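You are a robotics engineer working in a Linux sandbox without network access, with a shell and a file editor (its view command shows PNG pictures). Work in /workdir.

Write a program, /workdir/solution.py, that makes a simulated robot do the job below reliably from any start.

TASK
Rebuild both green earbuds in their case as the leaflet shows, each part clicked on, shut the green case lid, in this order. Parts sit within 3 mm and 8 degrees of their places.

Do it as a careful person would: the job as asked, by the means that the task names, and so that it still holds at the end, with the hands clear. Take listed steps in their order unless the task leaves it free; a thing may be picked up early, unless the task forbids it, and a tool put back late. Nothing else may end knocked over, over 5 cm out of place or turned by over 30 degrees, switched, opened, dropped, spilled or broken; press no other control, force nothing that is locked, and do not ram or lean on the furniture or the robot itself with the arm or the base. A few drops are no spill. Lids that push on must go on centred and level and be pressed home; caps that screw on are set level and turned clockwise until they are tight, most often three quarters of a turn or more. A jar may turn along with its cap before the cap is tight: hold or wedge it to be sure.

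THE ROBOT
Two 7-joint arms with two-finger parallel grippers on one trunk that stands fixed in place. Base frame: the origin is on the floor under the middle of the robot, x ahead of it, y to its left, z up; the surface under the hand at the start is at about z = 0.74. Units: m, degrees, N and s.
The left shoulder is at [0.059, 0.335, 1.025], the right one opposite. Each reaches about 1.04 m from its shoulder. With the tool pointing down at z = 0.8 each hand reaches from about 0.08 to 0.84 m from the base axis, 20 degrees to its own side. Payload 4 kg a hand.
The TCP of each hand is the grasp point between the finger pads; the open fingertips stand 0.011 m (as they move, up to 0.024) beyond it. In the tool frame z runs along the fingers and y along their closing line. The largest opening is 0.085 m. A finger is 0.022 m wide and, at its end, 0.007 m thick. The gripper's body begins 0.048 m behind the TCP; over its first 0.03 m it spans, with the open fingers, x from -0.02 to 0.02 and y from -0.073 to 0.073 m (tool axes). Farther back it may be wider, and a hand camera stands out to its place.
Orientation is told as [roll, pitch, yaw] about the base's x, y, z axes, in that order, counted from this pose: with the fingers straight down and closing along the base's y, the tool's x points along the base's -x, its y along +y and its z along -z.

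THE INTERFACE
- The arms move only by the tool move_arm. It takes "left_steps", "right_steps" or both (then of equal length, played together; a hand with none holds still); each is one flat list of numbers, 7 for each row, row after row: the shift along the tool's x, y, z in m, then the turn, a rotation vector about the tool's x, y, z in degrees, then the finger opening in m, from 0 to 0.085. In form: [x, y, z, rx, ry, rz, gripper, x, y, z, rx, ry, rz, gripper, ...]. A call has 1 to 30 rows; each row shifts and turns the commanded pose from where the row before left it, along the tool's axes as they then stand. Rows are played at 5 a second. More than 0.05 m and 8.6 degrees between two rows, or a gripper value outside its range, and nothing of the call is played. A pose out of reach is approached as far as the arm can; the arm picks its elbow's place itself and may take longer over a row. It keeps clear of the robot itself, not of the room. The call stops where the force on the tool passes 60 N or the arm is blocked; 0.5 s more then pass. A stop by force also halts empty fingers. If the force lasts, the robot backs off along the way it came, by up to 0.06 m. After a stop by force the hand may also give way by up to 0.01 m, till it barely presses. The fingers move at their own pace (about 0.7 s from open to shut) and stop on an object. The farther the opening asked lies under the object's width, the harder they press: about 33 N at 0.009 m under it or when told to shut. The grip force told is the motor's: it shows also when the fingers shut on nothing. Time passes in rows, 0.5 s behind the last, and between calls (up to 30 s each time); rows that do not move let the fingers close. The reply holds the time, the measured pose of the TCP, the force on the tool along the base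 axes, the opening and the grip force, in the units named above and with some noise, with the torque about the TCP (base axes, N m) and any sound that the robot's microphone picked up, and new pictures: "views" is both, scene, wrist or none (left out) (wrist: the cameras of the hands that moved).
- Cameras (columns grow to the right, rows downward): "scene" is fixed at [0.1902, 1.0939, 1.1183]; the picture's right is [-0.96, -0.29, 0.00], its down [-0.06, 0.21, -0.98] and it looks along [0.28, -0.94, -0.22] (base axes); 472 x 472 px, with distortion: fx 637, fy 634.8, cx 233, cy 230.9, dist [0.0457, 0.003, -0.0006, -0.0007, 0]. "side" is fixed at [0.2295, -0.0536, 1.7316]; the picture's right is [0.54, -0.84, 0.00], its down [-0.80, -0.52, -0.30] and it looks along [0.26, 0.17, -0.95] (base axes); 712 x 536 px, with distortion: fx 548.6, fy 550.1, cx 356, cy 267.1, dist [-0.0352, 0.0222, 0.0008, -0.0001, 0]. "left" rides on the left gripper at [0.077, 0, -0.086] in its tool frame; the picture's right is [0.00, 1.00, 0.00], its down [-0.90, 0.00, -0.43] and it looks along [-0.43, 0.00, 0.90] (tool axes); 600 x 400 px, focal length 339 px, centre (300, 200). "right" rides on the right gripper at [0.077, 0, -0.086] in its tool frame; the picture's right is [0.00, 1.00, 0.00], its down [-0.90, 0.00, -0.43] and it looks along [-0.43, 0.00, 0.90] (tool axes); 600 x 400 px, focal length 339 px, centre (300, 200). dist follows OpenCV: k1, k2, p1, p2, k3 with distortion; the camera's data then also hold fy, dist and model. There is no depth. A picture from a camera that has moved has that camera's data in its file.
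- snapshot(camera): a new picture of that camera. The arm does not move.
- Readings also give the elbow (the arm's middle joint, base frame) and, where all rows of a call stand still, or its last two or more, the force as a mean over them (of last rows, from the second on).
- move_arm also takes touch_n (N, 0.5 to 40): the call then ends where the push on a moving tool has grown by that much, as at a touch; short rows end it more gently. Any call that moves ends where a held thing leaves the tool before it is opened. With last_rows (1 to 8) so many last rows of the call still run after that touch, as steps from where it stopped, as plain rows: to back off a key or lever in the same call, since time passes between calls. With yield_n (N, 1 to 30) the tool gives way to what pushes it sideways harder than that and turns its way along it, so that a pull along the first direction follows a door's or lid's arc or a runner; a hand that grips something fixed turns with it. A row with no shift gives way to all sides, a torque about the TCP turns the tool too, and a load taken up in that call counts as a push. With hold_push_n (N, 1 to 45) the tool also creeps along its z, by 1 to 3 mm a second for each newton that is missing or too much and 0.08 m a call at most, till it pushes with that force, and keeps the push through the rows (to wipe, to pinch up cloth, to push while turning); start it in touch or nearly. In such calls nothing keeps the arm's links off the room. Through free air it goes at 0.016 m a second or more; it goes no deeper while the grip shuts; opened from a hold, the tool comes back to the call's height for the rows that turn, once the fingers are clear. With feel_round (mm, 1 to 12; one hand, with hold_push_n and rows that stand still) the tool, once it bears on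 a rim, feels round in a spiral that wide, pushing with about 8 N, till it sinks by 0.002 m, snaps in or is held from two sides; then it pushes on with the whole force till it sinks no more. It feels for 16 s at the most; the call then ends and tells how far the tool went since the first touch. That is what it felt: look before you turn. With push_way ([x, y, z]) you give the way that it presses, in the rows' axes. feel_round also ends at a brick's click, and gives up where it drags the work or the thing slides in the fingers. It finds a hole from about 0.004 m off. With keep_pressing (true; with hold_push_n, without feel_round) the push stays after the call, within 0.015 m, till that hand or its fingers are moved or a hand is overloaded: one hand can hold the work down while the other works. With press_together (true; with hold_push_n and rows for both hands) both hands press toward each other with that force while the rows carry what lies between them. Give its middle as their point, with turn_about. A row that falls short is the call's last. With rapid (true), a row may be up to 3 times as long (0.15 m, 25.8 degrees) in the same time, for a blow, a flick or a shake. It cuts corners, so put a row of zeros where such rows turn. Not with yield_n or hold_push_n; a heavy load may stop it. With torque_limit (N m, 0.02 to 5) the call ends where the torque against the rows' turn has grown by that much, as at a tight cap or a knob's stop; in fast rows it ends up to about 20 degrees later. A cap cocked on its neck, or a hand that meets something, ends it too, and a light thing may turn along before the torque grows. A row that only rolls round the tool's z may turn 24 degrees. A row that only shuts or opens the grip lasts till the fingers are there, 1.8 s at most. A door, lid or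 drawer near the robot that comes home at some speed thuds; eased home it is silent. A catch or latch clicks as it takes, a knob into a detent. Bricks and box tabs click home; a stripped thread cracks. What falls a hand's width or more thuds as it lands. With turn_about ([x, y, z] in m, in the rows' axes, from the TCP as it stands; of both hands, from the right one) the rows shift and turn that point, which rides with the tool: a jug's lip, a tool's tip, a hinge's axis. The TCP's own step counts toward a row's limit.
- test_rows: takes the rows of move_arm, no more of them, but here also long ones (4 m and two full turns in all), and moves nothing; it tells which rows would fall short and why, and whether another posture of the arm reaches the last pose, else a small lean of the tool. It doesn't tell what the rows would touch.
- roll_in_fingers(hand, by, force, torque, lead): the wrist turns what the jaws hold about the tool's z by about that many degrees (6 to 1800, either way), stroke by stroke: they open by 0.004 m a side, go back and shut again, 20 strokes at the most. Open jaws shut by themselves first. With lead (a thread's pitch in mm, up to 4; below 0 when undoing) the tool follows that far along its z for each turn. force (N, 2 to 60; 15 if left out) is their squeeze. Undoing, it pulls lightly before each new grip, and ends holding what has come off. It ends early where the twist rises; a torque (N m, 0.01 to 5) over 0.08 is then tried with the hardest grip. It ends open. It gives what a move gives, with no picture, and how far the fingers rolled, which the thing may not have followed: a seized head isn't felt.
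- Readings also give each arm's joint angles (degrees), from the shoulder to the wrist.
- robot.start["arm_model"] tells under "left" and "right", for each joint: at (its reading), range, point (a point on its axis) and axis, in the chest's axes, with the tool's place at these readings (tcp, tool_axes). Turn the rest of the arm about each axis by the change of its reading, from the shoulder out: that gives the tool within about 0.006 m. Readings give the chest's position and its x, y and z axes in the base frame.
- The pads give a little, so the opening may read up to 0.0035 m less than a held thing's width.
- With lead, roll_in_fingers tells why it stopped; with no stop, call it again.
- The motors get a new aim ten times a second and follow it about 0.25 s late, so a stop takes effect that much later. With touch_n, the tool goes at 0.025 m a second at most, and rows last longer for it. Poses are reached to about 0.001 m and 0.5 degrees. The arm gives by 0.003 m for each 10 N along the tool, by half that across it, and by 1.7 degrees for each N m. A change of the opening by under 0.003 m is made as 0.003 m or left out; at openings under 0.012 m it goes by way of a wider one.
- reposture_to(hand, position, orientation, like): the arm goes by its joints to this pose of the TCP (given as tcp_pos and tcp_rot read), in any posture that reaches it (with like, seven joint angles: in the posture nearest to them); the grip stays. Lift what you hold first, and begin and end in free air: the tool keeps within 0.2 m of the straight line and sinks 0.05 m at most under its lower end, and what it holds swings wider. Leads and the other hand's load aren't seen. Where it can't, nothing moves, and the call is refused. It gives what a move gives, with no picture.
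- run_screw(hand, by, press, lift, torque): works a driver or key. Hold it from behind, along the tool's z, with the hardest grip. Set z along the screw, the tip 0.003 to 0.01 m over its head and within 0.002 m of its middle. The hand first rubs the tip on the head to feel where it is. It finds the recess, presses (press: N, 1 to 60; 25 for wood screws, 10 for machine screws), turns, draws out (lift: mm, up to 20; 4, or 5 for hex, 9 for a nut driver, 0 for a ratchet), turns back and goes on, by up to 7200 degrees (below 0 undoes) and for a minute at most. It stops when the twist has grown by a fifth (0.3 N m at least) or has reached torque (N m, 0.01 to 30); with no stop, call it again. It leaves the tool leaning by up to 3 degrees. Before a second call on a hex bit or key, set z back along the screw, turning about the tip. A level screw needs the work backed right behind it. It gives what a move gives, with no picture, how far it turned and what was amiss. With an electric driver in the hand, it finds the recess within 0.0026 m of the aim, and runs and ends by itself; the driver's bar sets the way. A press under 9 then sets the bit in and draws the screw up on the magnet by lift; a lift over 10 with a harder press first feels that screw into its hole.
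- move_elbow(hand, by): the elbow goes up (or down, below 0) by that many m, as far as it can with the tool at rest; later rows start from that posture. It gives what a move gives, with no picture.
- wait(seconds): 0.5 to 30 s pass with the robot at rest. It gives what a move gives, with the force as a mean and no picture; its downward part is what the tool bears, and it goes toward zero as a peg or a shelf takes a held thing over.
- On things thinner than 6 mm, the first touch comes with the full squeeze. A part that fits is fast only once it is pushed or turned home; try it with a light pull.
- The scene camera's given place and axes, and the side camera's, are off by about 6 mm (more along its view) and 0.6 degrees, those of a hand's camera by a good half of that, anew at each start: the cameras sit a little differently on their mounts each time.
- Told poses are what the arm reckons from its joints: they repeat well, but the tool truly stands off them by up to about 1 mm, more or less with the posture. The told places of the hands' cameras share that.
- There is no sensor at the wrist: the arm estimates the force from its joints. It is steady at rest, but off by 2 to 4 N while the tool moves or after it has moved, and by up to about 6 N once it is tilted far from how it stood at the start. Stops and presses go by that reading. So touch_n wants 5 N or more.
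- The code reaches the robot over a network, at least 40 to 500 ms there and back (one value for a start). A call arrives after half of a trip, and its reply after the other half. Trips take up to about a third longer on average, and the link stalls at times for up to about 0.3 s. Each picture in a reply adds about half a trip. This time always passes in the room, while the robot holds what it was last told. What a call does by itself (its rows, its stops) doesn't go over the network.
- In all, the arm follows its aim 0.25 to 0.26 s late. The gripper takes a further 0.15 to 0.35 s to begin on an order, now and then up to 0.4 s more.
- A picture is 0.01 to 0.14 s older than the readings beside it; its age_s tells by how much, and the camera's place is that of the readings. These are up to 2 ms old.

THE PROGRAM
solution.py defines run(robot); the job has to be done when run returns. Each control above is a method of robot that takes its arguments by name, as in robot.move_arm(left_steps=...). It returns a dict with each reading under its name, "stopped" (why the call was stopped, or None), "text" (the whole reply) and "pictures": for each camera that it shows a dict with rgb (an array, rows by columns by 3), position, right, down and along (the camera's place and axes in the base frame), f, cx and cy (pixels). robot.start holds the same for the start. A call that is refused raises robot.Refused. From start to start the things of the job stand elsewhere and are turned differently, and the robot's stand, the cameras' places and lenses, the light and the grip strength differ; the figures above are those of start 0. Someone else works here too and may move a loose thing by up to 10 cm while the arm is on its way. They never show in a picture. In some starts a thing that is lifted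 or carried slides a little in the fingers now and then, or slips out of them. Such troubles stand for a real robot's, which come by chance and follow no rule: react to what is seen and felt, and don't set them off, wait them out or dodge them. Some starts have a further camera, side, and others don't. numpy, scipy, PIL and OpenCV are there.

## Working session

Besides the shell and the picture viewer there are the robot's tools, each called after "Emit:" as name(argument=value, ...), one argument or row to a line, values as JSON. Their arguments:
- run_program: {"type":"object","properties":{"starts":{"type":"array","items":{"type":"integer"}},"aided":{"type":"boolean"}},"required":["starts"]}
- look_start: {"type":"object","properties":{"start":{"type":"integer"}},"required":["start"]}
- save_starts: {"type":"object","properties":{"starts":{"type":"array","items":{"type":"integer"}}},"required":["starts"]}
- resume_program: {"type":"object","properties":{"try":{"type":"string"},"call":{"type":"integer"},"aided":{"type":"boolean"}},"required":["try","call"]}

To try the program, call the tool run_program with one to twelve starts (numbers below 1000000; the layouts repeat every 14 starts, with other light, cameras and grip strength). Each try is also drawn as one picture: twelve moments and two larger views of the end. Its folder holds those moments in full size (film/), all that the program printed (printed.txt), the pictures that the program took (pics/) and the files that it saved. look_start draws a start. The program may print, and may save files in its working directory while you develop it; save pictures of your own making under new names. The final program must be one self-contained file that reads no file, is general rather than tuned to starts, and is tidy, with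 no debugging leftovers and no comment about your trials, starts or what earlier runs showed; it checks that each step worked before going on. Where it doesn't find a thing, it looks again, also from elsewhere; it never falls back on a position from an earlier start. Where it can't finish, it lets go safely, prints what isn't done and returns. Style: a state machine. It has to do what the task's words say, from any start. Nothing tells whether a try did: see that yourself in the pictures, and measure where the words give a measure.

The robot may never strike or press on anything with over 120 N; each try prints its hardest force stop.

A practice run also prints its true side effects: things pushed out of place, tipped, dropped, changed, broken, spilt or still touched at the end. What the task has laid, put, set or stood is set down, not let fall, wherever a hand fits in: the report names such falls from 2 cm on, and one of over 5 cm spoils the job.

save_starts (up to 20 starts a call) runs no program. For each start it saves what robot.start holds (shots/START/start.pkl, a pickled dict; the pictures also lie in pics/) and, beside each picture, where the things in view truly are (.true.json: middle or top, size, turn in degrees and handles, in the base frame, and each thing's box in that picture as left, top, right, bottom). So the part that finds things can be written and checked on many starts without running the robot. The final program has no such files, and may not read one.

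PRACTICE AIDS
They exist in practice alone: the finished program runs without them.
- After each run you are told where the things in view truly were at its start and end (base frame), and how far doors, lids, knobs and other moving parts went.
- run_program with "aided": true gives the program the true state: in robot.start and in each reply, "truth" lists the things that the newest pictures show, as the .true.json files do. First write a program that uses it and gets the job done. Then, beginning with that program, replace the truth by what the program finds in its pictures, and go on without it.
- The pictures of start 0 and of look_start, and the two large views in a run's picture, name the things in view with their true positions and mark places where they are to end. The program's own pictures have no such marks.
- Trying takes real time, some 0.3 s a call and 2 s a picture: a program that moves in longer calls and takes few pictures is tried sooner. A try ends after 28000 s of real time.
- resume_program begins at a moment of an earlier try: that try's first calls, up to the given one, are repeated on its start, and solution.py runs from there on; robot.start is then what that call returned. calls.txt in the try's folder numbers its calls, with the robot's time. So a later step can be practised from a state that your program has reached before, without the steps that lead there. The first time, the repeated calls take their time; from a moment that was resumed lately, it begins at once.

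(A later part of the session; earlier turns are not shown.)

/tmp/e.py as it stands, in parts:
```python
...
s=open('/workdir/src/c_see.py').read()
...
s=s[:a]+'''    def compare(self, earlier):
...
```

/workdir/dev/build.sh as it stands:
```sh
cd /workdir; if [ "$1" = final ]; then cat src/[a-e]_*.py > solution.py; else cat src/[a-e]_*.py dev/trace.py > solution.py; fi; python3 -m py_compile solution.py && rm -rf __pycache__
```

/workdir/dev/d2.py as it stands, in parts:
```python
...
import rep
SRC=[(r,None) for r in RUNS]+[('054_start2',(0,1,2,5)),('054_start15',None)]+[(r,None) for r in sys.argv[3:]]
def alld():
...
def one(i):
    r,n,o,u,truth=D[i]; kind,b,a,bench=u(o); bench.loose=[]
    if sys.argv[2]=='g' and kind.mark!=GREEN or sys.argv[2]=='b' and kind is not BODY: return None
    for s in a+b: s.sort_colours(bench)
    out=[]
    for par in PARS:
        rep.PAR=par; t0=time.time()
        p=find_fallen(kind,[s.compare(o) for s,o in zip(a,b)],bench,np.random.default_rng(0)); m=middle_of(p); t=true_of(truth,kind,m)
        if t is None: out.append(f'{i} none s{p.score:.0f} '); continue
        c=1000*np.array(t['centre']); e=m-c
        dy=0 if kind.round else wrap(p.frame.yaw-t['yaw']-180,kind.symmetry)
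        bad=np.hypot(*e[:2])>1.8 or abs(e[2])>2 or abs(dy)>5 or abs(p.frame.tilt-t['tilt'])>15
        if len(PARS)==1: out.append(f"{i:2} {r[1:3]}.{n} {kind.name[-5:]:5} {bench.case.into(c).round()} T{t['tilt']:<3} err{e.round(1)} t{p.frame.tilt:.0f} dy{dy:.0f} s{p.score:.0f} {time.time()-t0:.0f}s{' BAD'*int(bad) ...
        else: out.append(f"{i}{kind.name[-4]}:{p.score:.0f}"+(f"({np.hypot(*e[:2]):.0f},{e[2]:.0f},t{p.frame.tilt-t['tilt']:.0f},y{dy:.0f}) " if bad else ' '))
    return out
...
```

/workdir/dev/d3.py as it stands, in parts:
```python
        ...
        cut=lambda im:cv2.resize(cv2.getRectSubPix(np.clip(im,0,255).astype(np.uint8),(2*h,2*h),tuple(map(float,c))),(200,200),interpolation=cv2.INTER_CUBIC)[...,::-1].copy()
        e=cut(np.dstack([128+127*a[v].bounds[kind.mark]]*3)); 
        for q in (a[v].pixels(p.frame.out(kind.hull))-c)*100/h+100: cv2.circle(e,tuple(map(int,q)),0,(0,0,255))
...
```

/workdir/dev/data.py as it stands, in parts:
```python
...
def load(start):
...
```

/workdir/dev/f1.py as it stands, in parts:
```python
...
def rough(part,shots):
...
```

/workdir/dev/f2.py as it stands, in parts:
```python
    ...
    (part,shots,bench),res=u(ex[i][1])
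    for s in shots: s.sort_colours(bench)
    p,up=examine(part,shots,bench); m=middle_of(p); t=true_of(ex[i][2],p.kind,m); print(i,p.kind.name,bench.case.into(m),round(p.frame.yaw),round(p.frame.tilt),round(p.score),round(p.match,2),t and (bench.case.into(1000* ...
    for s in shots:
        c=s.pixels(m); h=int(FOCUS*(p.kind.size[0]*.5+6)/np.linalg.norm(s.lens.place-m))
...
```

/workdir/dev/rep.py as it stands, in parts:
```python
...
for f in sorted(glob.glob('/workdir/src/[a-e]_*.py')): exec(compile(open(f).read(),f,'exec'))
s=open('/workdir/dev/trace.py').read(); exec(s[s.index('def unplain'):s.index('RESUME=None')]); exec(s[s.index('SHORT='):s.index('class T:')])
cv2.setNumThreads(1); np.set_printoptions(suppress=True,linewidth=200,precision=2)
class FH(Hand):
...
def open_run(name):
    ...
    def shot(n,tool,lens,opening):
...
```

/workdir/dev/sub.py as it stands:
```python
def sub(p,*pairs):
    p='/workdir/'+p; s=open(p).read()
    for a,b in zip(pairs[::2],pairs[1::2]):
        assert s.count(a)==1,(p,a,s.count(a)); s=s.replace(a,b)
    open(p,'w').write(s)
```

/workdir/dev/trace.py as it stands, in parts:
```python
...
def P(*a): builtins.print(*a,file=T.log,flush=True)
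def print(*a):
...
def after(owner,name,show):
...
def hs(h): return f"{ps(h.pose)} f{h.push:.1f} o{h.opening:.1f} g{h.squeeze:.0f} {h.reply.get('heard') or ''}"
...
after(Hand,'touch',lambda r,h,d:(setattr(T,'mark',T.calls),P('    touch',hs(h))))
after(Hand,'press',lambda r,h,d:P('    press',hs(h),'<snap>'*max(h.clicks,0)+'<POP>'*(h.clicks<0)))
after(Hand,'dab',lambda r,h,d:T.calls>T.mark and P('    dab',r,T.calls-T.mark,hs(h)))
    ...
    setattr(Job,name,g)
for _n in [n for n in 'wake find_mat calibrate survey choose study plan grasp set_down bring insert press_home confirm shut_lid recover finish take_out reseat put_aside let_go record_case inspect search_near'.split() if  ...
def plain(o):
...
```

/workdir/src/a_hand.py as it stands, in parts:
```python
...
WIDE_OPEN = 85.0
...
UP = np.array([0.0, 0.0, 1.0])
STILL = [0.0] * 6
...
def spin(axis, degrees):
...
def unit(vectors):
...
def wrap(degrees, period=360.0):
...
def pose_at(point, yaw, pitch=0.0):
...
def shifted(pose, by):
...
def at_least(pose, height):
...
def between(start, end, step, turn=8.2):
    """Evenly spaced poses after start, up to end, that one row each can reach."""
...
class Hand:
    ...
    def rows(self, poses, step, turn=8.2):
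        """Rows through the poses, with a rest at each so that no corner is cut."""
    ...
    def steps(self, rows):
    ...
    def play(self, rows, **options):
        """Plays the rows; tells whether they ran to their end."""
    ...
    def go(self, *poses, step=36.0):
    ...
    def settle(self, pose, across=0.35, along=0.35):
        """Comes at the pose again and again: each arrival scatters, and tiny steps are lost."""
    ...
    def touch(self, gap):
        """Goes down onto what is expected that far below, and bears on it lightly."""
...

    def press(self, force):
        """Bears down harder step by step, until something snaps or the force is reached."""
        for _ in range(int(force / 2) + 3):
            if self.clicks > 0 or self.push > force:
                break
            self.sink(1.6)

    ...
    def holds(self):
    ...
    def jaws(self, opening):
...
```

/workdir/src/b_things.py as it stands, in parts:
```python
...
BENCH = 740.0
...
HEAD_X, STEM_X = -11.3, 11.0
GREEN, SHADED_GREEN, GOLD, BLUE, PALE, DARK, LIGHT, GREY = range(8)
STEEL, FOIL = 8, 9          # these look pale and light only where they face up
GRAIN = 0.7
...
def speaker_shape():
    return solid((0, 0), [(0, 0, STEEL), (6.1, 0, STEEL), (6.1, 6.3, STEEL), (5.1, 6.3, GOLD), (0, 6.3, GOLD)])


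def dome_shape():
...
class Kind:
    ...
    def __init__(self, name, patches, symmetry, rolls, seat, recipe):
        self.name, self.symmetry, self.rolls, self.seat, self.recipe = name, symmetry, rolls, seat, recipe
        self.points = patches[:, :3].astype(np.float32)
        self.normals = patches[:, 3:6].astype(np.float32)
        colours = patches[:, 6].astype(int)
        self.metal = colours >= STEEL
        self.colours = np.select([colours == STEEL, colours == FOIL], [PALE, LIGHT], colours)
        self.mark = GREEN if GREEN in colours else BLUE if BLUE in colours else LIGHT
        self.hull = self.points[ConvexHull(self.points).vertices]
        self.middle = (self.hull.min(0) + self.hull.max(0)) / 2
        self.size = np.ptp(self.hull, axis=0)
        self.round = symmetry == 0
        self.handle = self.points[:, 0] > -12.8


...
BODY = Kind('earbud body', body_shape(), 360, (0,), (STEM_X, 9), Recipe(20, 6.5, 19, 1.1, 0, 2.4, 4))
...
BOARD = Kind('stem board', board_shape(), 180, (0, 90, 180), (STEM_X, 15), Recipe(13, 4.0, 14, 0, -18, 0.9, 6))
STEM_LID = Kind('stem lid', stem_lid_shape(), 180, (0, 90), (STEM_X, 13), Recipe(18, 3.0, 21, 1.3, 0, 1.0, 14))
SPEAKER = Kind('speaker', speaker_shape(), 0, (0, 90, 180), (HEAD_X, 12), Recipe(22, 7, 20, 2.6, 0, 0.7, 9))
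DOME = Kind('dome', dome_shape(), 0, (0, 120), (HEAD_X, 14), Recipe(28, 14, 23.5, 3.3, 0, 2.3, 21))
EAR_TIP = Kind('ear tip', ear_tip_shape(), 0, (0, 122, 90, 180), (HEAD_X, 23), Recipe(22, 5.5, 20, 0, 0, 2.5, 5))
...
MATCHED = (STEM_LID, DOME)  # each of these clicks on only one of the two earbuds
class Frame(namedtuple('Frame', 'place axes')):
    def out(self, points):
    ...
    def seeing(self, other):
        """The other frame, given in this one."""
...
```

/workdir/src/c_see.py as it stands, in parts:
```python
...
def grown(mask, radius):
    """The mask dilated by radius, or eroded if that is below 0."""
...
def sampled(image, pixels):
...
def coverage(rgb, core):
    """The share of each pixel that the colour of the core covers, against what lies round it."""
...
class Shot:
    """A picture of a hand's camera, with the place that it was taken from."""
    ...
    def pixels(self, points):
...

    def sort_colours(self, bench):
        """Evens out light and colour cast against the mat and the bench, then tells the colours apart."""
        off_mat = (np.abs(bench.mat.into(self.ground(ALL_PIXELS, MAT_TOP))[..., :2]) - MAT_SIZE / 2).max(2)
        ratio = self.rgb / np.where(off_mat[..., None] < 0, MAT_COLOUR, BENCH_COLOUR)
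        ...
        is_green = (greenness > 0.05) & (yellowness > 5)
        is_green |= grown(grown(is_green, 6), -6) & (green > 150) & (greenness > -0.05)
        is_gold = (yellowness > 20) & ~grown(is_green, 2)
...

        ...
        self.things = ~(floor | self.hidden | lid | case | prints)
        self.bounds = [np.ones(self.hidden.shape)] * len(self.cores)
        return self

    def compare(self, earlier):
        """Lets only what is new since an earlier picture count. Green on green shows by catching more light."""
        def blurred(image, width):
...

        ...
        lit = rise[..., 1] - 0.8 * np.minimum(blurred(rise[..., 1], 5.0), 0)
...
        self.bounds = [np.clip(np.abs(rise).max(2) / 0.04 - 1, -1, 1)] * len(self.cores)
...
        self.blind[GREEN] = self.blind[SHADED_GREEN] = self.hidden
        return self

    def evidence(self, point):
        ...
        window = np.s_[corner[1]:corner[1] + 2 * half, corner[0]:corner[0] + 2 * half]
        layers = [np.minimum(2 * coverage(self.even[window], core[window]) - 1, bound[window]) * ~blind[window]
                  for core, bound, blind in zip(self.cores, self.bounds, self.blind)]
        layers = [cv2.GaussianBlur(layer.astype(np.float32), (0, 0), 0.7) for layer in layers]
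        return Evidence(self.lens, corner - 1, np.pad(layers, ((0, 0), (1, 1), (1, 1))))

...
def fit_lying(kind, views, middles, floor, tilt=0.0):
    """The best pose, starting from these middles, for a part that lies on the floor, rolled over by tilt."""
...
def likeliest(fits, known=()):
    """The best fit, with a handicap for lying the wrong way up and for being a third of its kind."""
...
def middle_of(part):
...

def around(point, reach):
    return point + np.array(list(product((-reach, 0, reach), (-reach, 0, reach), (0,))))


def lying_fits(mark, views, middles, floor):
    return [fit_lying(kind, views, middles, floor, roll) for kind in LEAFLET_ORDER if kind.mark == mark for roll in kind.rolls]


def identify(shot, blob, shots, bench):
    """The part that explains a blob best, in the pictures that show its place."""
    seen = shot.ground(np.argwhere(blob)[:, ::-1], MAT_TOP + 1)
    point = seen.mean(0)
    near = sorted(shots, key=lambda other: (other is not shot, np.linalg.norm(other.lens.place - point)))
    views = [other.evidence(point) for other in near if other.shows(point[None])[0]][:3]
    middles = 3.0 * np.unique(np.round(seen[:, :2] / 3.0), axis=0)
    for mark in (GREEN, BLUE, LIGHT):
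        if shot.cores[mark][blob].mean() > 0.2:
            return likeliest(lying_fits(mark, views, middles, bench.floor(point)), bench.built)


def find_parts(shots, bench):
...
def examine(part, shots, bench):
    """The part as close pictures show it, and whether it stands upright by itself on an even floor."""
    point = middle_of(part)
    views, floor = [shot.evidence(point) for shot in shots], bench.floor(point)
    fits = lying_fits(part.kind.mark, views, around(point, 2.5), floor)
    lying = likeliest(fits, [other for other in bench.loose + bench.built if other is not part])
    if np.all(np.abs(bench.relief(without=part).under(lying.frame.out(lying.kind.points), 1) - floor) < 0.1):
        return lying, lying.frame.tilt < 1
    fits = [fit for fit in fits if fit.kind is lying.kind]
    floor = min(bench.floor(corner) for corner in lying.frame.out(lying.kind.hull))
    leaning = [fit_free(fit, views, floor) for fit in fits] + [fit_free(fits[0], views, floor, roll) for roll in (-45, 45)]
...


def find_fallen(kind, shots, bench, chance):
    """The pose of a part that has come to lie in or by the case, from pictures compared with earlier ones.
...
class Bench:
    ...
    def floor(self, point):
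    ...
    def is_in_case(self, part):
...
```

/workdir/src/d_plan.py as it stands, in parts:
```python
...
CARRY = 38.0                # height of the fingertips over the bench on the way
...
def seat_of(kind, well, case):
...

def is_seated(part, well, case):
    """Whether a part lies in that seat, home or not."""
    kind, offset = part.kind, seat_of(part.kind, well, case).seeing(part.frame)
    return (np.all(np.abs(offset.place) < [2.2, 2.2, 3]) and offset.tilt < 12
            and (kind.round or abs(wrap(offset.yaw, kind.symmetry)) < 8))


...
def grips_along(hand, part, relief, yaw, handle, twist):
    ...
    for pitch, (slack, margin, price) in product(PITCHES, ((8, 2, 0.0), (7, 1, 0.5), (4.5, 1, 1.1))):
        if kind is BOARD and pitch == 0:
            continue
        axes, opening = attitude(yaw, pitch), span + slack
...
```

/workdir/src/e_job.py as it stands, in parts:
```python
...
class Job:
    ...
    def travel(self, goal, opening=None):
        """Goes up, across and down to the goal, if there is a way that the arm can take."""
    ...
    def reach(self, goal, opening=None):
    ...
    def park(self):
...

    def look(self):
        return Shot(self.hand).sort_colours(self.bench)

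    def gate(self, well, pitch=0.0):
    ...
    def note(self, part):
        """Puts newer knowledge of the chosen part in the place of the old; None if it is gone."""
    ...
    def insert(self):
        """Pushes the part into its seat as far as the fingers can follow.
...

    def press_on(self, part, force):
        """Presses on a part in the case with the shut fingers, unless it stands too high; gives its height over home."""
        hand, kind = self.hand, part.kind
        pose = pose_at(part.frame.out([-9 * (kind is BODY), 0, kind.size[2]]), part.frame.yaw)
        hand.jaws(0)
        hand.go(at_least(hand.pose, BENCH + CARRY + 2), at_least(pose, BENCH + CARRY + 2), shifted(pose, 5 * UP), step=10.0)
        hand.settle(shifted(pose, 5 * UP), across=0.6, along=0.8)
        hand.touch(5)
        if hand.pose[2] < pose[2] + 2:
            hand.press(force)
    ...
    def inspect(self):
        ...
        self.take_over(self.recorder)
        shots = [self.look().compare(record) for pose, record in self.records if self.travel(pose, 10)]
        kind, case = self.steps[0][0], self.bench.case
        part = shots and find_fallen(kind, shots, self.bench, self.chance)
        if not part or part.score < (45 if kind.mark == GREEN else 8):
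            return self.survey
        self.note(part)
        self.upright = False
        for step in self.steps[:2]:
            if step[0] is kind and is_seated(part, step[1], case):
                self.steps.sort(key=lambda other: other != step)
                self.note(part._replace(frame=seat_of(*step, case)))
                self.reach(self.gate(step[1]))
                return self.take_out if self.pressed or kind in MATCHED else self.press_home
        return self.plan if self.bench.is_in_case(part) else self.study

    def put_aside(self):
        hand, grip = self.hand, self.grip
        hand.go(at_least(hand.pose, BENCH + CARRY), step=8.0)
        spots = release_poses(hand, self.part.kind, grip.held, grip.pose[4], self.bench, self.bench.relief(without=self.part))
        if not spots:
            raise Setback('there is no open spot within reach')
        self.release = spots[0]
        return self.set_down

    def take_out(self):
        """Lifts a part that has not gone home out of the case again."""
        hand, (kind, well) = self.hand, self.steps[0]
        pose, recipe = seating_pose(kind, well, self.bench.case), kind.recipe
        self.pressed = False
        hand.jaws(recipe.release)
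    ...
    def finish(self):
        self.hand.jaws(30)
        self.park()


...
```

View /workdir/v/a.png

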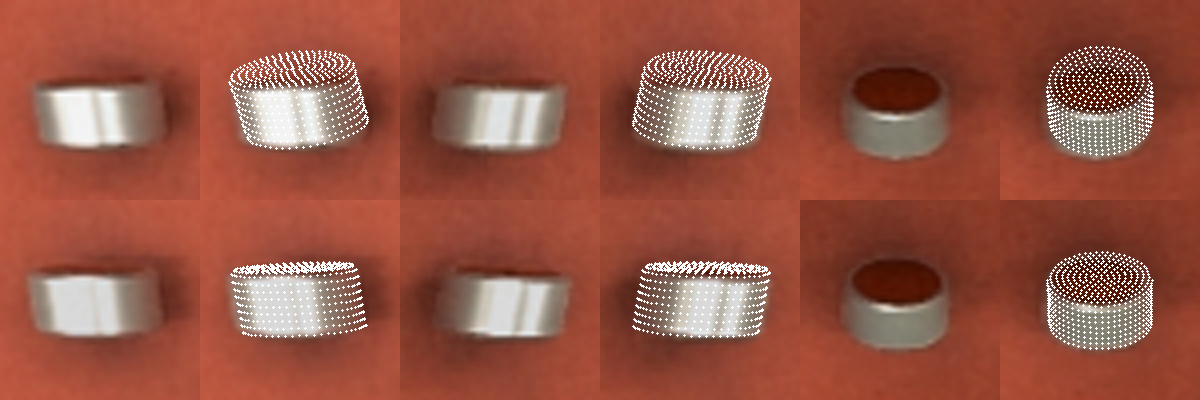

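```bash
cd /workdir; python3 - <<'E'
import sys; sys.path.insert(0,'dev')
from sub import sub
sub('src/b_things.py',"STEEL, FOIL = 8, 9          # these look pale and light only where they face up","STEEL, FOIL, COPPER = 8, 9, 10      # these look pale, light and golden only where they face up",
"(5.1, 6.3, GOLD), (0, 6.3, GOLD)","(5.1, 6.3, COPPER), (0, 6.3, COPPER)",
"np.select([colours == STEEL, colours == FOIL], [PALE, LIGHT], colours)","np.select([colours == STEEL, colours == FOIL, colours == COPPER], [PALE, LIGHT, GOLD], colours)",
"dome_shape(), 0, (0, 120)","dome_shape(), 0, (0, 131)")
sub('src/c_see.py','''def around(point, reach):
    return point + np.array(list(product((-reach, 0, reach), (-reach, 0, reach), (0,))))
''','''def around(point, reach):
    ticks = np.arange(-reach, reach + 1, 2.5)
    return point + np.array(list(product(ticks, ticks, (0,))))


def turned_over(part, axis):
    axes = part.frame.axes @ spin(axis, 180)
    return part._replace(frame=Frame(middle_of(part) - axes @ part.kind.middle, axes))


def right_side_up(part, shots):
    """A flat green shell has the same outline either way up; only its hollow side shows shadows."""
    kind = part.kind
    if kind not in (BODY, STEM_LID) or part.frame.tilt > 20:
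        return part
    top = part.frame.out(kind.points[unit(kind.normals)[:, 2] > 0.9] * [1, 0.8, 1])
    tones = [np.log(sampled(shot.rgb, shot.pixels(top)[None])[0, :, 1] + 5) for shot in shots]
    hollow = np.ptp(np.percentile(tones, [8, 92], axis=1), axis=0).mean() > 0.25
    return part if hollow == (kind is BODY) else turned_over(part, 'x')
''','''    fits = lying_fits(part.kind.mark, views, around(point, 2.5), floor)
''','''    fits = lying_fits(part.kind.mark, views, around(point, 2.5), floor)
    fits += [fit_lying(part.kind, views, around(point, 12.5), floor, roll) for roll in part.kind.rolls]
''','''        return lying, lying.frame.tilt < 1
''','''        on_its_side = abs(lying.frame.tilt - 90) < 1 and lying.kind is not EAR_TIP
        if on_its_side and lying.frame.axes[:, 2] @ part.frame.axes[:, 2] < 0:
            return turned_over(lying, 'y'), False
        lying = right_side_up(lying, shots)
        return lying, lying.frame.tilt < 1
''','''    fits = [fit for fit in fits if fit.kind is lying.kind]
''','''    fits = [likeliest(fit for fit in fits if fit.kind is lying.kind and abs(fit.frame.tilt - roll) < 1) for roll in lying.kind.rolls]
''','''    """The part as close pictures show it, and whether it stands upright by itself on an even floor."""
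''','''    """The part as close pictures show it, and whether it stands upright by itself on an even floor.

    The top of a part on its side is taken to point the way it was last known to.
    """
''')
sub('src/d_plan.py','''        if kind is BOARD and pitch == 0:
''','''        if kind is BOARD and pitch == 0 or twist and abs(pitch) > 25:
''','''def is_seated(part, well, case):
    """Whether a part lies in that seat, home or not."""
    kind, offset = part.kind, seat_of(part.kind, well, case).seeing(part.frame)
    return (np.all(np.abs(offset.place) < [2.2, 2.2, 3]) and offset.tilt < 12
            and (kind.round or abs(wrap(offset.yaw, kind.symmetry)) < 8))
''','''def lies_at(part, seat, reach, turn):
    """Whether a part lies about level, within this reach and turn of the seat."""
    kind, offset = part.kind, seat.seeing(part.frame)
    return (np.all(np.abs(offset.place) < reach) and offset.tilt < turn + 4
            and (kind.round or abs(wrap(offset.yaw, kind.symmetry)) < turn))
''')
sub('src/e_job.py','''        self.note(part)
        self.upright = False
        for step in self.steps[:2]:
            if step[0] is kind and is_seated(part, step[1], case):
                self.steps.sort(key=lambda other: other != step)
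                self.note(part._replace(frame=seat_of(*step, case)))
                self.reach(self.gate(step[1]))
                return self.take_out if self.pressed or kind in MATCHED else self.press_home
        return self.plan if self.bench.is_in_case(part) else self.study
''','''        self.note(part)
        self.upright = False
        for step in [step for step in self.steps if step[0] is kind]:
            seat = seat_of(*step, case)
            seated, slidable = lies_at(part, seat, (2.2, 2.2, 3), 8), kind is BODY and lies_at(part, seat, (24, 8, 6), 25)
            if seated or slidable:
                self.steps.sort(key=lambda other: other != step)
                self.reach(self.gate(step[1]))
                if slidable:
                    return self.slide_in
                self.note(part._replace(frame=seat))
                return self.take_out if self.pressed or kind in MATCHED else self.press_home
        return self.plan if self.bench.is_in_case(part) else self.study

    def slide_in(self):
        """Draws a body that lies beside its well into it, with the shut fingers on its head."""
        hand, seat = self.hand, seat_of(*self.steps[0], self.bench.case)
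        start, end = (pose_at(frame.out([HEAD_X - STEM_X, 0, BODY.size[2]]), frame.yaw) for frame in (self.part.frame, seat))
        self.come_down_on(start)
        hand.drag(end)
        hand.go(at_least(hand.pose, BENCH + CARRY), step=6.0)
        self.note(self.part._replace(frame=seat))
        return self.press_home
''','''    def press_on(self, part, force):
        """Presses on a part in the case with the shut fingers, unless it stands too high; gives its height over home."""
        hand, kind = self.hand, part.kind
        pose = pose_at(part.frame.out([-9 * (kind is BODY), 0, kind.size[2]]), part.frame.yaw)
        hand.jaws(0)
        hand.go(at_least(hand.pose, BENCH + CARRY + 2), at_least(pose, BENCH + CARRY + 2), shifted(pose, 5 * UP), step=10.0)
        hand.settle(shifted(pose, 5 * UP), across=0.6, along=0.8)
        hand.touch(5)
''','''    def come_down_on(self, pose):
        """Brings the shut fingers to bear lightly on something in the case."""
        hand = self.hand
        hand.jaws(0)
        hand.go(at_least(hand.pose, BENCH + CARRY + 2), at_least(pose, BENCH + CARRY + 2), shifted(pose, 5 * UP), step=10.0)
        hand.settle(shifted(pose, 5 * UP), across=0.6, along=0.8)
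        hand.touch(5)

    def press_on(self, part, force):
        """Presses on a part in the case, unless it stands too high; gives its height over home."""
        hand, kind = self.hand, part.kind
        pose = pose_at(part.frame.out([-9 * (kind is BODY), 0, kind.size[2]]), part.frame.yaw)
        self.come_down_on(pose)
''','''        self.hand.jaws(30)
        self.park()
''','''        """Lets go of whatever is still held, on the ground under it, and takes the hand away."""
        hand = self.hand
        if self.grip and hand.holds():
            hand.touch(hand.pose[2] - BENCH)
        self.grip = None
        hand.jaws(min(hand.opening + 8, WIDE_OPEN))
        self.park()
''',"        part = shots and find_fallen(kind, shots, self.bench, self.chance)\n","        part = shots and find_fallen(kind, shots, self.bench, self.chance)\n")
sub('src/a_hand.py','''    def press(self, force):''','''    def drag(self, goal):
        """Slides toward the goal while bearing down lightly, and follows what is underneath as it sinks."""
        for pose in between(self.pose, goal, 2.5, 4.0):
            aim = pose_at([*pose[:2], self.pose[2] - 1.2], *pose[3:])
            self.play(self.rows([shifted(aim, self.sunk * UP)], 2.5) + [STILL])
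            self.sunk = self.pose[2] - aim[2]

    def press(self, force):''')
E
grep -n "def touch" -A12 src/a_hand.py | head -5; python3 dev/f2.py 056_start2 "[1,6,15,17,20,32,35]"
```

```text
186:    def touch(self, gap):
187-        """Goes down onto what is expected that far below, and bears on it lightly."""
188-        self.ease()
189-        bottom = self.pose[2] - gap - 6
190-        for _ in range(3):
1 ear tip [-57.91  -8.04   8.44] 0 0 93 0.98 (array([-58.11,  -9.  ,   8.  ]), -119.0, 0)
6 stem board [-70.29  28.22   5.19] 2 1 73 0.91 (array([-70.09,  28.01,   5.  ]), 2.0, 0)
15 dome [-48.74 -49.22  10.82] 2 1 202 0.95 (array([-49.14, -50.  ,  11.  ]), 14.0, 0)
17 dome [-60.02 -43.29  11.38] 18 127 192 0.94 (array([-60.13, -45.  ,  10.  ]), -91.0, 131)
20 speaker [-81.14  60.81  10.38] -89 78 29 0.78 (array([-80.07,  60.02,  10.  ]), 90.0, 90)
32 stem lid [ -59.27 -145.14    9.53] -10 2 187 0.9 (array([ -60.2, -146. ,    7. ]), 170.0, 180)
35 earbud body [ -7.93 145.8    7.65] 3 1 410 0.91 (array([ -9.01, 144.97,   7.  ]), -176.0, 0)
```

```bash
cd /workdir; python3 - <<'E'
import sys; sys.path.insert(0,'dev')
from sub import sub
sub('src/e_job.py','''        hand.drag(end)
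''','''        hand.drag(end)
        for x, y in ((1, 1), (1, -1), (-1, -1), (-1, 1), (1, 1), (0, 0)):
            if hand.pose[2] > end[2] + 0.3 or self.pressed:
                hand.drag(end + [1.6 * x, 1.6 * y, 0, 4 * y, 0])
''','''            seated, slidable = lies_at(part, seat, (2.2, 2.2, 3), 8), kind is BODY and lies_at(part, seat, (24, 8, 6), 25)
            if seated or slidable:
''','''            slidable = kind is BODY and self.setbacks % 3 and lies_at(part, seat, (24, 8, 6), 25)
            if slidable or lies_at(part, seat, (2.2, 2.2, 3), 8):
''','''        self.note(part)
        self.upright = False
''','''        part = right_side_up(part, shots)
        self.note(part)
        self.upright = False
''')
sub('dev/f2.py',"    for s in shots: s.sort_colours(bench)\n","    for s in shots: s.sort_colours(bench)\n    part=min(bench.loose,key=lambda q:np.linalg.norm(q.frame.place-part.frame.place))\n")
sub('dev/trace.py',"inspect search_near","inspect slide_in","after(Hand,'press',","after(Hand,'drag',lambda r,h,d:P('    drag',hs(h)))\nafter(Hand,'press',")
E
python3 dev/f2.py 056_start2 "[1,6,15,17,20,32,34]"
```

```text
1 ear tip [-57.86  -8.04   8.25] 0 0 93 0.98 (array([-58.11,  -9.  ,   8.  ]), -119.0, 0)
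6 stem board [-70.28  28.21   5.15] 2 0 73 0.91 (array([-70.09,  28.01,   5.  ]), 2.0, 0)
15 dome [-48.62 -49.22  10.25] 0 0 201 0.93 (array([-49.14, -50.  ,  11.  ]), 14.0, 0)
17 dome [-59.86 -43.3   10.74] 19 131 191 0.91 (array([-60.13, -45.  ,  10.  ]), -91.0, 131)
20 speaker [-79.98  60.85  10.09] -87 90 29 0.71 (array([-80.07,  60.02,  10.  ]), 90.0, 90)
32 stem lid [ -58.87 -144.94    7.  ] -11 180 164 0.77 (array([ -60.2, -146. ,    7. ]), 170.0, 180)
34 earbud body [-142.7    18.33    2.75] -58 180 318 0.7 (array([-143.09,   18.06,    2.  ]), 121.0, 180)
```

```bash
cd /workdir; cat > /tmp/t.py <<'E'
import sys; sys.path.insert(0,'/workdir/dev')
from f1 import *
for r,idx in (('051_start4',(0,1,2)),('052_start15',(2,)),('054_start2',(1,5)),('054_start15',(0,))):
    keep,fits,u,H=open_run(r); ds=[f for f in fits if f[0]=='drop']
    for i in idx:
        kind,b,a,bench=u(ds[i][1]); bench.loose=[]
        for s in a+b: s.sort_colours(bench)
        a=[s.compare(o) for s,o in zip(a,b)]; p=find_fallen(kind,a,bench,np.random.default_rng(0)); print(kind.name,np.round(rough(p,a),2))
E
python3 /tmp/t.py
```

```text
earbud body [0.54 0.23 0.68]
earbud body [0.66 0.28 0.57]
stem lid [0.51 0.08 0.62]
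stem lid [0.13 0.08 0.17]
earbud body [0.58 0.29 0.75]
earbud body [0.54 0.28 0.76]
earbud body [0.47 3.48 0.56]
```

```bash
cd /workdir; python3 - <<'E'
import sys; sys.path.insert(0,'dev')
from sub import sub
sub('src/e_job.py',"        part = right_side_up(part, shots)\n        self.note(part)\n","        self.note(right_side_up(part, shots) if kind is BODY else part)\n",
"self.setbacks % 3 and lies_at(part, seat,","self.setbacks % 3 and lies_at(self.part, seat,","if slidable or lies_at(part, seat,","if slidable or lies_at(self.part, seat,")
E
sh dev/build.sh; (cat dev/x_stress.py; echo "T.limit=3200") >> solution.py
```

```text
(no output)
```

Emit:
run_program(
  starts=[7],
  aided=true,
)

```text
start 7: the program ran to its end; ended at 2554 s after 1617 calls; force stops 0; side effects: none; picture: runs/057_start7/film.png
truly, at the start (base frame, m): earbud body middle [0.406, 0.129, 0.742], turned -31.0 degrees; earbud body middle [0.528, 0.232, 0.747], turned -3.0 degrees; stick battery middle [0.59, 0.146, 0.746], turned -96.0 degrees; stem board middle [0.531, 0.139, 0.746], turned -79.0 degrees; stem lid middle [0.604, 0.201, 0.747], turned -67.0 degrees; earbud speaker middle [0.483, 0.125, 0.747], turned -28.0 degrees; earbud dome middle [0.387, 0.231, 0.747], turned -104.0 degrees; soft ear tip middle [0.476, 0.074, 0.748], turned 67.0 degrees; stick battery middle [0.603, -0.036, 0.746], turned -107.0 degrees; stem board middle [0.596, 0.007, 0.745], turned -114.0 degrees; stem lid middle [0.577, -0.047, 0.747], turned -92.0 degrees; earbud speaker middle [0.504, 0.034, 0.747], turned 44.0 degrees; earbud dome middle [0.568, -0.186, 0.747], turned 149.0 degrees; soft ear tip middle [0.42, 0.033, 0.744], turned 147.0 degrees; green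 case lid middle [0.611, 0.08, 0.777], turned to 106.0 degrees (shut 0.0, open 106.0); purple lead middle [0.42, -0.294, 0.742]
truly, at the end (base frame, m): earbud body middle [0.559, 0.094, 0.751], turned -180.0 degrees; earbud body middle [0.56, 0.067, 0.751], turned -180.0 degrees; stick battery middle [0.568, 0.093, 0.757], turned 0.0 degrees; stem board middle [0.531, 0.139, 0.746], turned -79.0 degrees; stem lid middle [0.604, 0.201, 0.747], turned -67.0 degrees; earbud speaker middle [0.483, 0.125, 0.747], turned -28.0 degrees; earbud dome middle [0.387, 0.231, 0.747], turned -104.0 degrees; soft ear tip middle [0.476, 0.074, 0.748], turned 67.0 degrees; stick battery middle [0.568, 0.094, 0.753], turned 0.0 degrees; stem board middle [0.596, 0.007, 0.745], turned -114.0 degrees; stem lid middle [0.577, -0.047, 0.747], turned -92.0 degrees; earbud speaker middle [0.476, 0.045, 0.747], turned 47.0 degrees; earbud dome middle [0.568, -0.186, 0.747], turned 149.0 degrees; soft ear tip middle [0.42, 0.033, 0.744], turned 147.0 degrees; green case lid middle [0.612, 0.08, 0.777], turned to 106.0 degrees (shut 0.0, open 106.0); orange lead middle [0.42, -0.412, 0.742]
truly, parts that move: green case lid turns from 0 (shut) to 106 (open) degrees: 106 at the start, 106 to 106 on the way, 106 at the end
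bring: the part slipped from the fingers
insert: DROP earbud body
insert: DROP earbud body
grasp: the fingers missed the stick battery
insert: DROP stick battery
press_home: the stick battery did not go home
No stick battery is in sight.
study: the stick battery is no longer where it was seen
study: there is no good view of the speaker
study: the speaker is no longer where it was seen
study: the speaker is no longer where it was seen
No stick battery is in sight.
study: there is no good view of the speaker
No stick battery is in sight.
study: there is no good view of the speaker
study: the speaker is no longer where it was seen
study: there is no good view of the speaker
No stick battery is in sight.
Not done: the stick battery of the left earbud.
Not done: the stick battery of the right earbud.
Not done: the stem board of the left earbud.
Not done: the stem board of the right earbud.
Not done: the stem lid of the left earbud.
Not done: the stem lid of the right earbud.
Not done: the speaker of the left earbud.
Not done: the speaker of the right earbud.
Not done: the dome of the left earbud.
Not done: the dome of the right earbud.
Not done: the ear tip of the left earbud.
Not done: the ear tip of the right earbud.
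Not done: shutting the lid.
```

```bash
cd /workdir; cat > dev/st.sh <<'E'
d=$(ls -d /workdir/runs/$1* | tail -1); echo $d; grep "^!!\|fallen\|^slide_in\|^take_out\|^press_home\|grip .*-> \[\|done\|Error\|^end\|pop\|^reseat\|  seen .*False" $d/log.txt | grep -v "Not done" | sed -e 's/  */ /g; s/ cpu[0-9]*//; s/\[ /[/g; s/ *\]/]/g; s/| true [a-z ]*/|/; s/stick //; s/earbud //; s/stem //; s/ call / c/; s/ pic[0-9]*//; s/ m1.00//; s/ held.*->.* y/ > y/; s/ sq[0-9.]*//; s/ t[0-9]*$//; s/\.[0-9]\?//g' | cut -c1-110 | sed -n "${2:-1},${3:-200}p"
E
sh dev/st.sh 057
```

```text
/workdir/runs/057_start7
!! bring: the part slipped from the fingers
 fallen body [-73 -44 8] y-41 t5 s0 |[-149 41 3] y-39 T0
!! insert: DROP body
 fallen body [-11 10 16] y1 t2 s148 |[-11 10 15] y-179 T1
slide_in l body c215
press_home l body c229
 done |[1 13 11] y-180 T0
!! insert: DROP body
 fallen body [-2 -14 14] y3 t4 s134 |[-3 -14 13] y-177 T5
slide_in l body c311
press_home l body c322
 done |[1 -13 11] y-180 T0
 seen battery [31 65 6] y83 t180 s83 m00 False 3 |[31 65 6] y-96 T180
 grip left [32 69 14] y83 p66 o12 floor 744 > y0 p-44
!! grasp: the fingers missed the battery
 fallen battery [35 3 29] y-45 t41 s0 |[33 63 6] y-100 T180
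!! insert: DROP battery
 fallen battery [34 -13 26] y-26 t69 s0 |[10 12 14] y6 T136
 seen battery [33 63 6] y80 t180 s84 m01 False 3 |[33 63 6] y-100 T180
 grip left [33 63 14] y80 p66 o10 floor 744 > y0 p-44
press_home l battery c579
!! press_home: the battery did not go home
 fallen battery [35 19 23] y-115 t123 s0 |[9 12 17] y0 T0
!! No battery is in sight
 seen battery [-336 -452 2] y28 t0 s-0 m00 False 3 |[11 -266 7] y149 T0
!! study: the battery is no longer where it was seen
 fallen battery [36 15 20] y46 t60 s0 |[9 12 17] y0 T0
!! study: there is no good view of the speaker
 fallen battery [37 15 22] y73 t147 s0 |[9 12 17] y0 T0
 seen speaker [-274 -292 4] y-0 t2 s41 m09 False 3 |[-137 -47 4] y147 T0
!! study: the speaker is no longer where it was seen
 fallen battery [35 18 22] y68 t24 s0 |[9 12 17] y0 T0
 seen speaker [-277 -426 38] y-20 t17 s28 m07 False 3 |[11 -266 7] y149 T0
!! study: the speaker is no longer where it was seen
 fallen battery [34 18 23] y81 t30 s0 |[9 12 17] y0 T0
!! No battery is in sight
!! study: there is no good view of the speaker
 fallen battery [34 17 23] y31 t42 s0 |[9 12 17] y0 T0
!! No battery is in sight
!! study: there is no good view of the speaker
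 fallen battery [36 14 19] y-80 t96 s0 |[9 12 17] y0 T0
 seen speaker [-359 -157 6] y130 t90 s-0 m00 False 3 |[-137 -47 4] y147 T0
!! study: the speaker is no longer where it was seen
 fallen battery [33 14 21] y83 t69 s0 |[9 12 17] y0 T0
!! study: there is no good view of the speaker
 fallen battery [37 10 19] y-66 t70 s0 |[9 12 17] y0 T0
!! No battery is in sight
end c1617 210s 414
```

```bash
cd /workdir; python3 - <<'E'
import glob,json,collections
seen=collections.defaultdict(set)
for f in sorted(glob.glob('shots/*/pics/*.true.json')+glob.glob('shots/*/*.true.json')):
    s=int(f.split('/')[1]); d=json.load(open(f)); d=d if isinstance(d,list) else d.get('things',d.get('truth',[]))
    for t in d:
        if any(w in t['name'] for w in('body','battery','board','stem lid','speaker','dome','ear tip')) and t.get('tilt',0)>15: seen[s%14].add((t['name'][-7:],t['tilt'],s))
for k in sorted(seen): print(k,sorted(seen[k]))
E
python3 dev/d3.py 057_start7 "[4,5]"
```

```text
0 [('ear tip', 123, 0), ('m board', 54, 0)]
1 [('ud dome', 18, 1), ('ud dome', 18, 15), ('ud dome', 18, 29)]
2 [('m board', 32, 2), ('m board', 32, 16), ('m board', 32, 30)]
3 [('m board', 22, 3), ('m board', 22, 17)]
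4 [('m board', 90, 4), ('m board', 90, 18), ('m board', 90, 32)]
5 [('ud dome', 23, 5), ('ud dome', 23, 19), ('ud dome', 23, 33)]
6 [('battery', 90, 6), ('battery', 90, 20), ('battery', 90, 34)]
7 [('battery', 180, 7), ('battery', 180, 21), ('battery', 180, 35), ('battery', 180, 49), ('m board', 32, 7), ('m board', 32, 21), ('m board', 32, 35), ('m board', 32, 49)]
9 [('battery', 90, 9), ('battery', 90, 23)]
11 [('m board', 21, 11), ('m board', 21, 25), ('ud dome', 20, 11), ('ud dome', 20, 25)]
12 [('battery', 17, 12), ('battery', 17, 26)]
13 [('m board', 34, 13), ('m board', 34, 27)]
stick battery [35.62  7.88 28.75] -39.05725718431769 57.22248886801119 0.0 (array([12.05, 12.45, 14.  ]), 6.0, 136)
stick battery [38.35 12.71 17.63] -116.73521266023485 32.98127216739262 0.0 (array([10.76, 13.02, 17.  ]), 0.0, 0)
```

View /workdir/v/a.png

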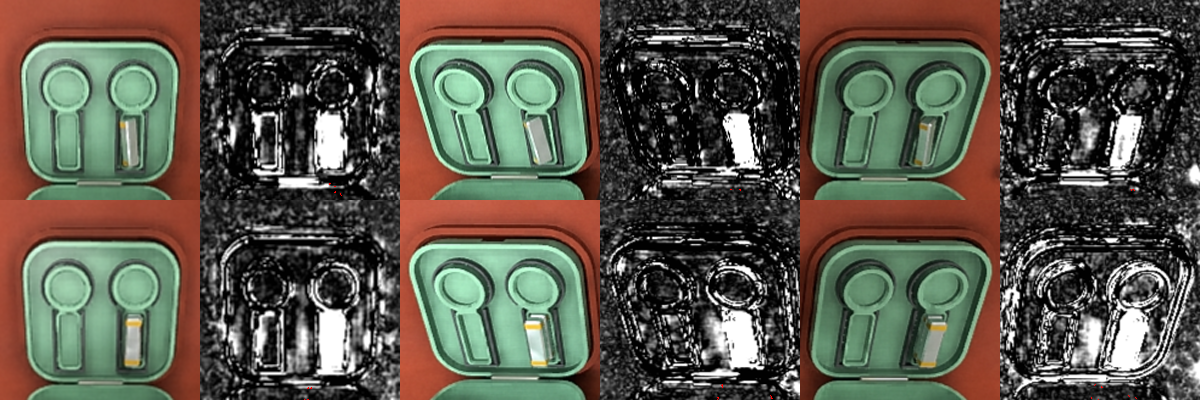

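```bash
cd /workdir; python3 - <<'E'
import sys; sys.path.insert(0,'dev')
from sub import sub
sub('src/c_see.py',"        self.bounds = [np.ones(self.hidden.shape)] * len(self.cores)\n","        self.bounds = [np.multiply.outer([-1, 1], np.ones(self.hidden.shape, np.float32))] * len(self.cores)\n",
'''        lit = np.maximum(lit / 0.05 - 0.5, np.ptp(blurred(rise, 0.8), axis=2) / 0.1 - 1)
        self.bounds = [np.clip(np.abs(rise).max(2) / 0.04 - 1, -1, 1)] * len(self.cores)
        self.bounds[GREEN], self.bounds[SHADED_GREEN] = np.clip(lit, -1, 1), np.clip(lit, 0, 0.5)
''','''        tinted = np.clip(np.ptp(blurred(rise, 0.8), axis=2) / 0.1 - 1, -1, 1)
        lit = np.clip(lit / 0.05 - 0.5, tinted, 1)
        changed = np.clip(np.abs(rise).max(2) / 0.04 - 1, -1, 1)
        least = self.bounds[0][0]
        self.bounds = [np.array([np.minimum(tinted, 0.7), changed])] * len(self.cores)
        self.bounds[GREEN], self.bounds[SHADED_GREEN] = np.array([least, lit]), np.array([least, np.clip(lit, 0, 0.5)])
''','''        layers = [np.minimum(2 * coverage(self.even[window], core[window]) - 1, bound[window]) * ~blind[window]
                  for core, bound, blind in zip(self.cores, self.bounds, self.blind)]
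''','''        layers = [np.clip(2 * coverage(self.even[window], core[window]) - 1, least[window], most[window]) * ~blind[window]
                  for core, (least, most), blind in zip(self.cores, self.bounds, self.blind)]
''')
sub('dev/d3.py',"a[v].bounds[kind.mark]","a[v].bounds[kind.mark][int(kind.mark==GREEN)]")
E
python3 dev/d3.py 057_start7,052_start15 "[1,4,5]" | cut -c1-200
```

```text
earbud body [-9.71 10.58 16.03] 0.7526455353817186 2.310839678693295 148.1073903647665 (array([-9.96, 10.5 , 15.  ]), -179.0, 1)
stick battery [12.2  12.57 14.87] 4.637007413323238 11.202924261705059 50.46867191320255 (array([12.05, 12.45, 14.  ]), 6.0, 136)
stick battery [11.06 13.37 17.14] -1.847089042415614 4.166725757841512 70.23573334436088 (array([10.76, 13.02, 17.  ]), 0.0, 0)
speaker [-11.4   11.98  17.56] 156.7487147183728 10.501761086383027 80.6431790280373 (array([-10.44,  11.61,  16.  ]), -150.0, 20)
ear tip [-11.78   0.14  19.09] 98.17635637221545 10.726048421396227 92.56230036332288 (array([-10.49,   0.61,  16.  ]), -140.0, 145)
```

View /workdir/v/a.png

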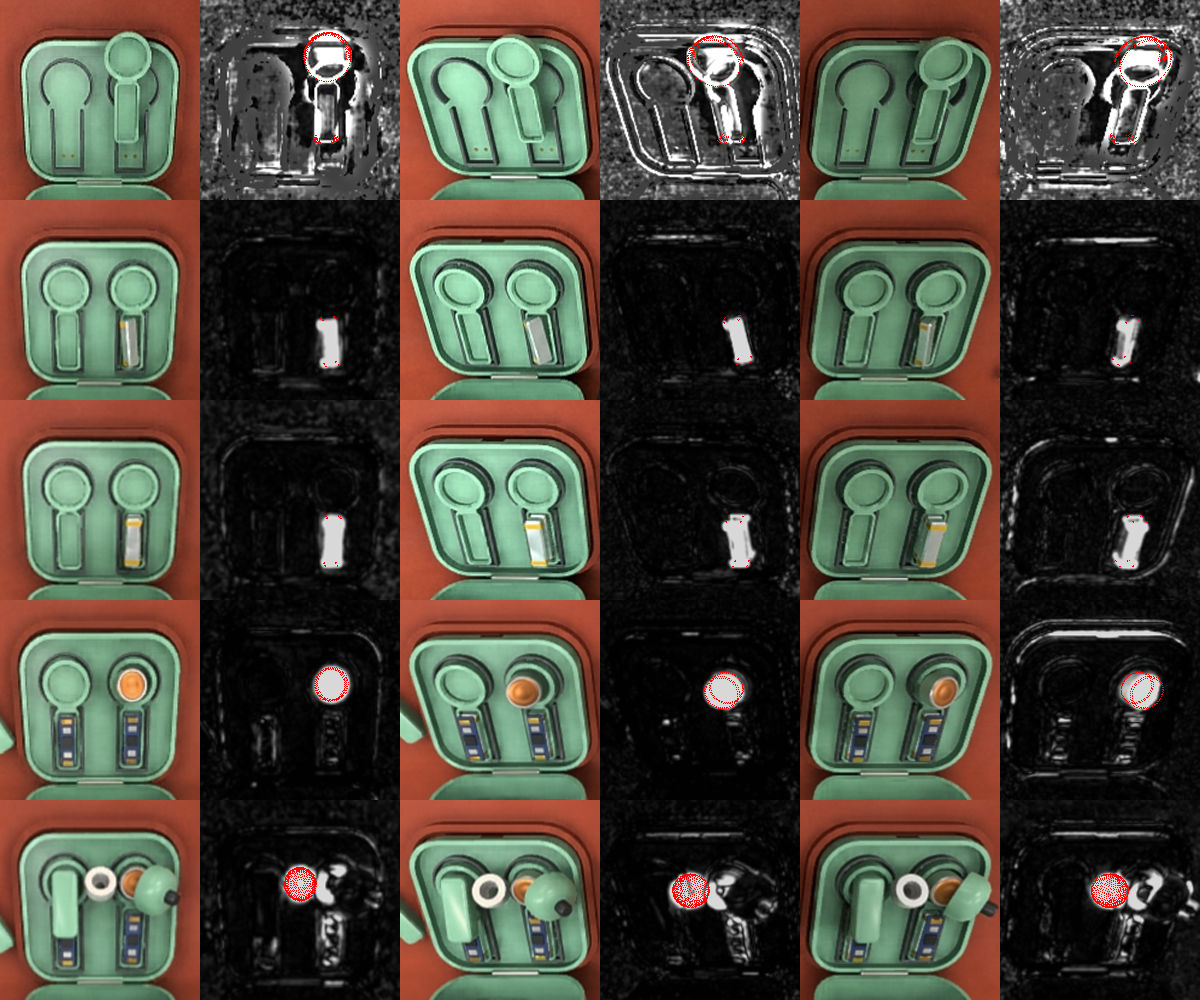

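```bash
cd /workdir; python3 - <<'E'
import sys; sys.path.insert(0,'dev')
from sub import sub
sub('src/c_see.py','''    def sort_colours(self, bench):
        """Evens out light and colour cast against the mat and the bench, then tells the colours apart."""
''','''    def sort_colours(self, bench, gloss=True):
        """Evens out light and colour cast against the mat and the bench, then tells the colours apart.

        With gloss, pale spots amid green count as its highlights.
        """
''',"is_green |= grown(grown(is_green, 6), -6) & (green > 150) & (greenness > -0.05)","is_green |= gloss & grown(grown(is_green, 6), -6) & (green > 150) & (greenness > -0.05)",
"        tinted = np.clip(np.ptp(blurred(rise, 0.8), axis=2) / 0.1 - 1, -1, 1)\n        lit = np.clip(lit / 0.05 - 0.5, tinted, 1)\n",
"        tint = np.ptp(blurred(rise, 0.8), axis=2)\n        lit = np.minimum(np.maximum(lit / 0.05 - 0.5, tint / 0.1 - 1), 1)\n",
"np.minimum(tinted, 0.7)","np.minimum(tint / 0.18 - 1, 0.2)")
sub('src/e_job.py','''    def look(self):
        return Shot(self.hand).sort_colours(self.bench)
''','''    def look(self, gloss=True):
        return Shot(self.hand).sort_colours(self.bench, gloss)
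''','''        shots = [self.look().compare(record) for pose, record in self.records if self.travel(pose, 10)]
        kind, case = self.steps[0][0], self.bench.case
''','''        kind, case = self.steps[0][0], self.bench.case
        shots = [self.look(kind.mark == GREEN).compare(record) for pose, record in self.records if self.travel(pose, 10)]
''')
sub('dev/d3.py',"    for s in a+b: s.sort_colours(bench)\n","    for s in a+b: s.sort_colours(bench,s in b or kind.mark==GREEN)\n")
sub('dev/d2.py',"    for s in a+b: s.sort_colours(bench)\n","    for s in a+b: s.sort_colours(bench,s in b or kind.mark==GREEN)\n"," or sys.argv[2]=='b' and"," or sys.argv[2]=='n' and kind.mark==GREEN or sys.argv[2]=='b' and","+[(r,None) for r in sys.argv[3:]]","+[('057_start7',(2,3,4,5,6,7))]+[(r,None) for r in sys.argv[3:]]")
E
python3 dev/d2.py "[0]" n
```

```text
0
 5 52.1 eaker [-10.  12.  16.] T20  err[-1.   0.1  0.9] t13 dy0 s68 2s
 8 52.4 r tip [-10.   1.  16.] T145 err[-1.6 -0.2  3.3] t15 dy0 s72 2s BAD
11 53.2 r tip [-25.  -5.  17.] T94  err[0.4 0.3 0.4] t98 dy0 s76 1s
12 53.3 r tip [-11.  13.  28.] T0   err[ 0.8  0.1 -3. ] t22 dy0 s76 1s BAD
27 57.3 ttery [35. 63.  6.] T180 err[  1.3 -69.6  30.4] t49 dy69 s0 1s BAD
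28 57.4 ttery [12. 12. 14.] T136 err[ 0.5 -0.   1. ] t158 dy-1 s42 1s BAD
29 57.5 ttery [11. 13. 17.] T0   err[ 0.9  0.7 -0.3] t9 dy-2 s68 2s
30 57.6 ttery [11. 13. 17.] T0   err[ 0.9  0.7 -0.5] t6 dy-0 s68 2s
31 57.7 ttery [11. 13. 17.] T0   err[ 1.2  0.7 -0.2] t6 dy-1 s69 1s
```

```bash
cd /workdir; sh dev/build.sh; (cat dev/x_stress.py; echo "T.limit=3000; T.dropped={14,13}") >> solution.py
```

```text
(no output)
```

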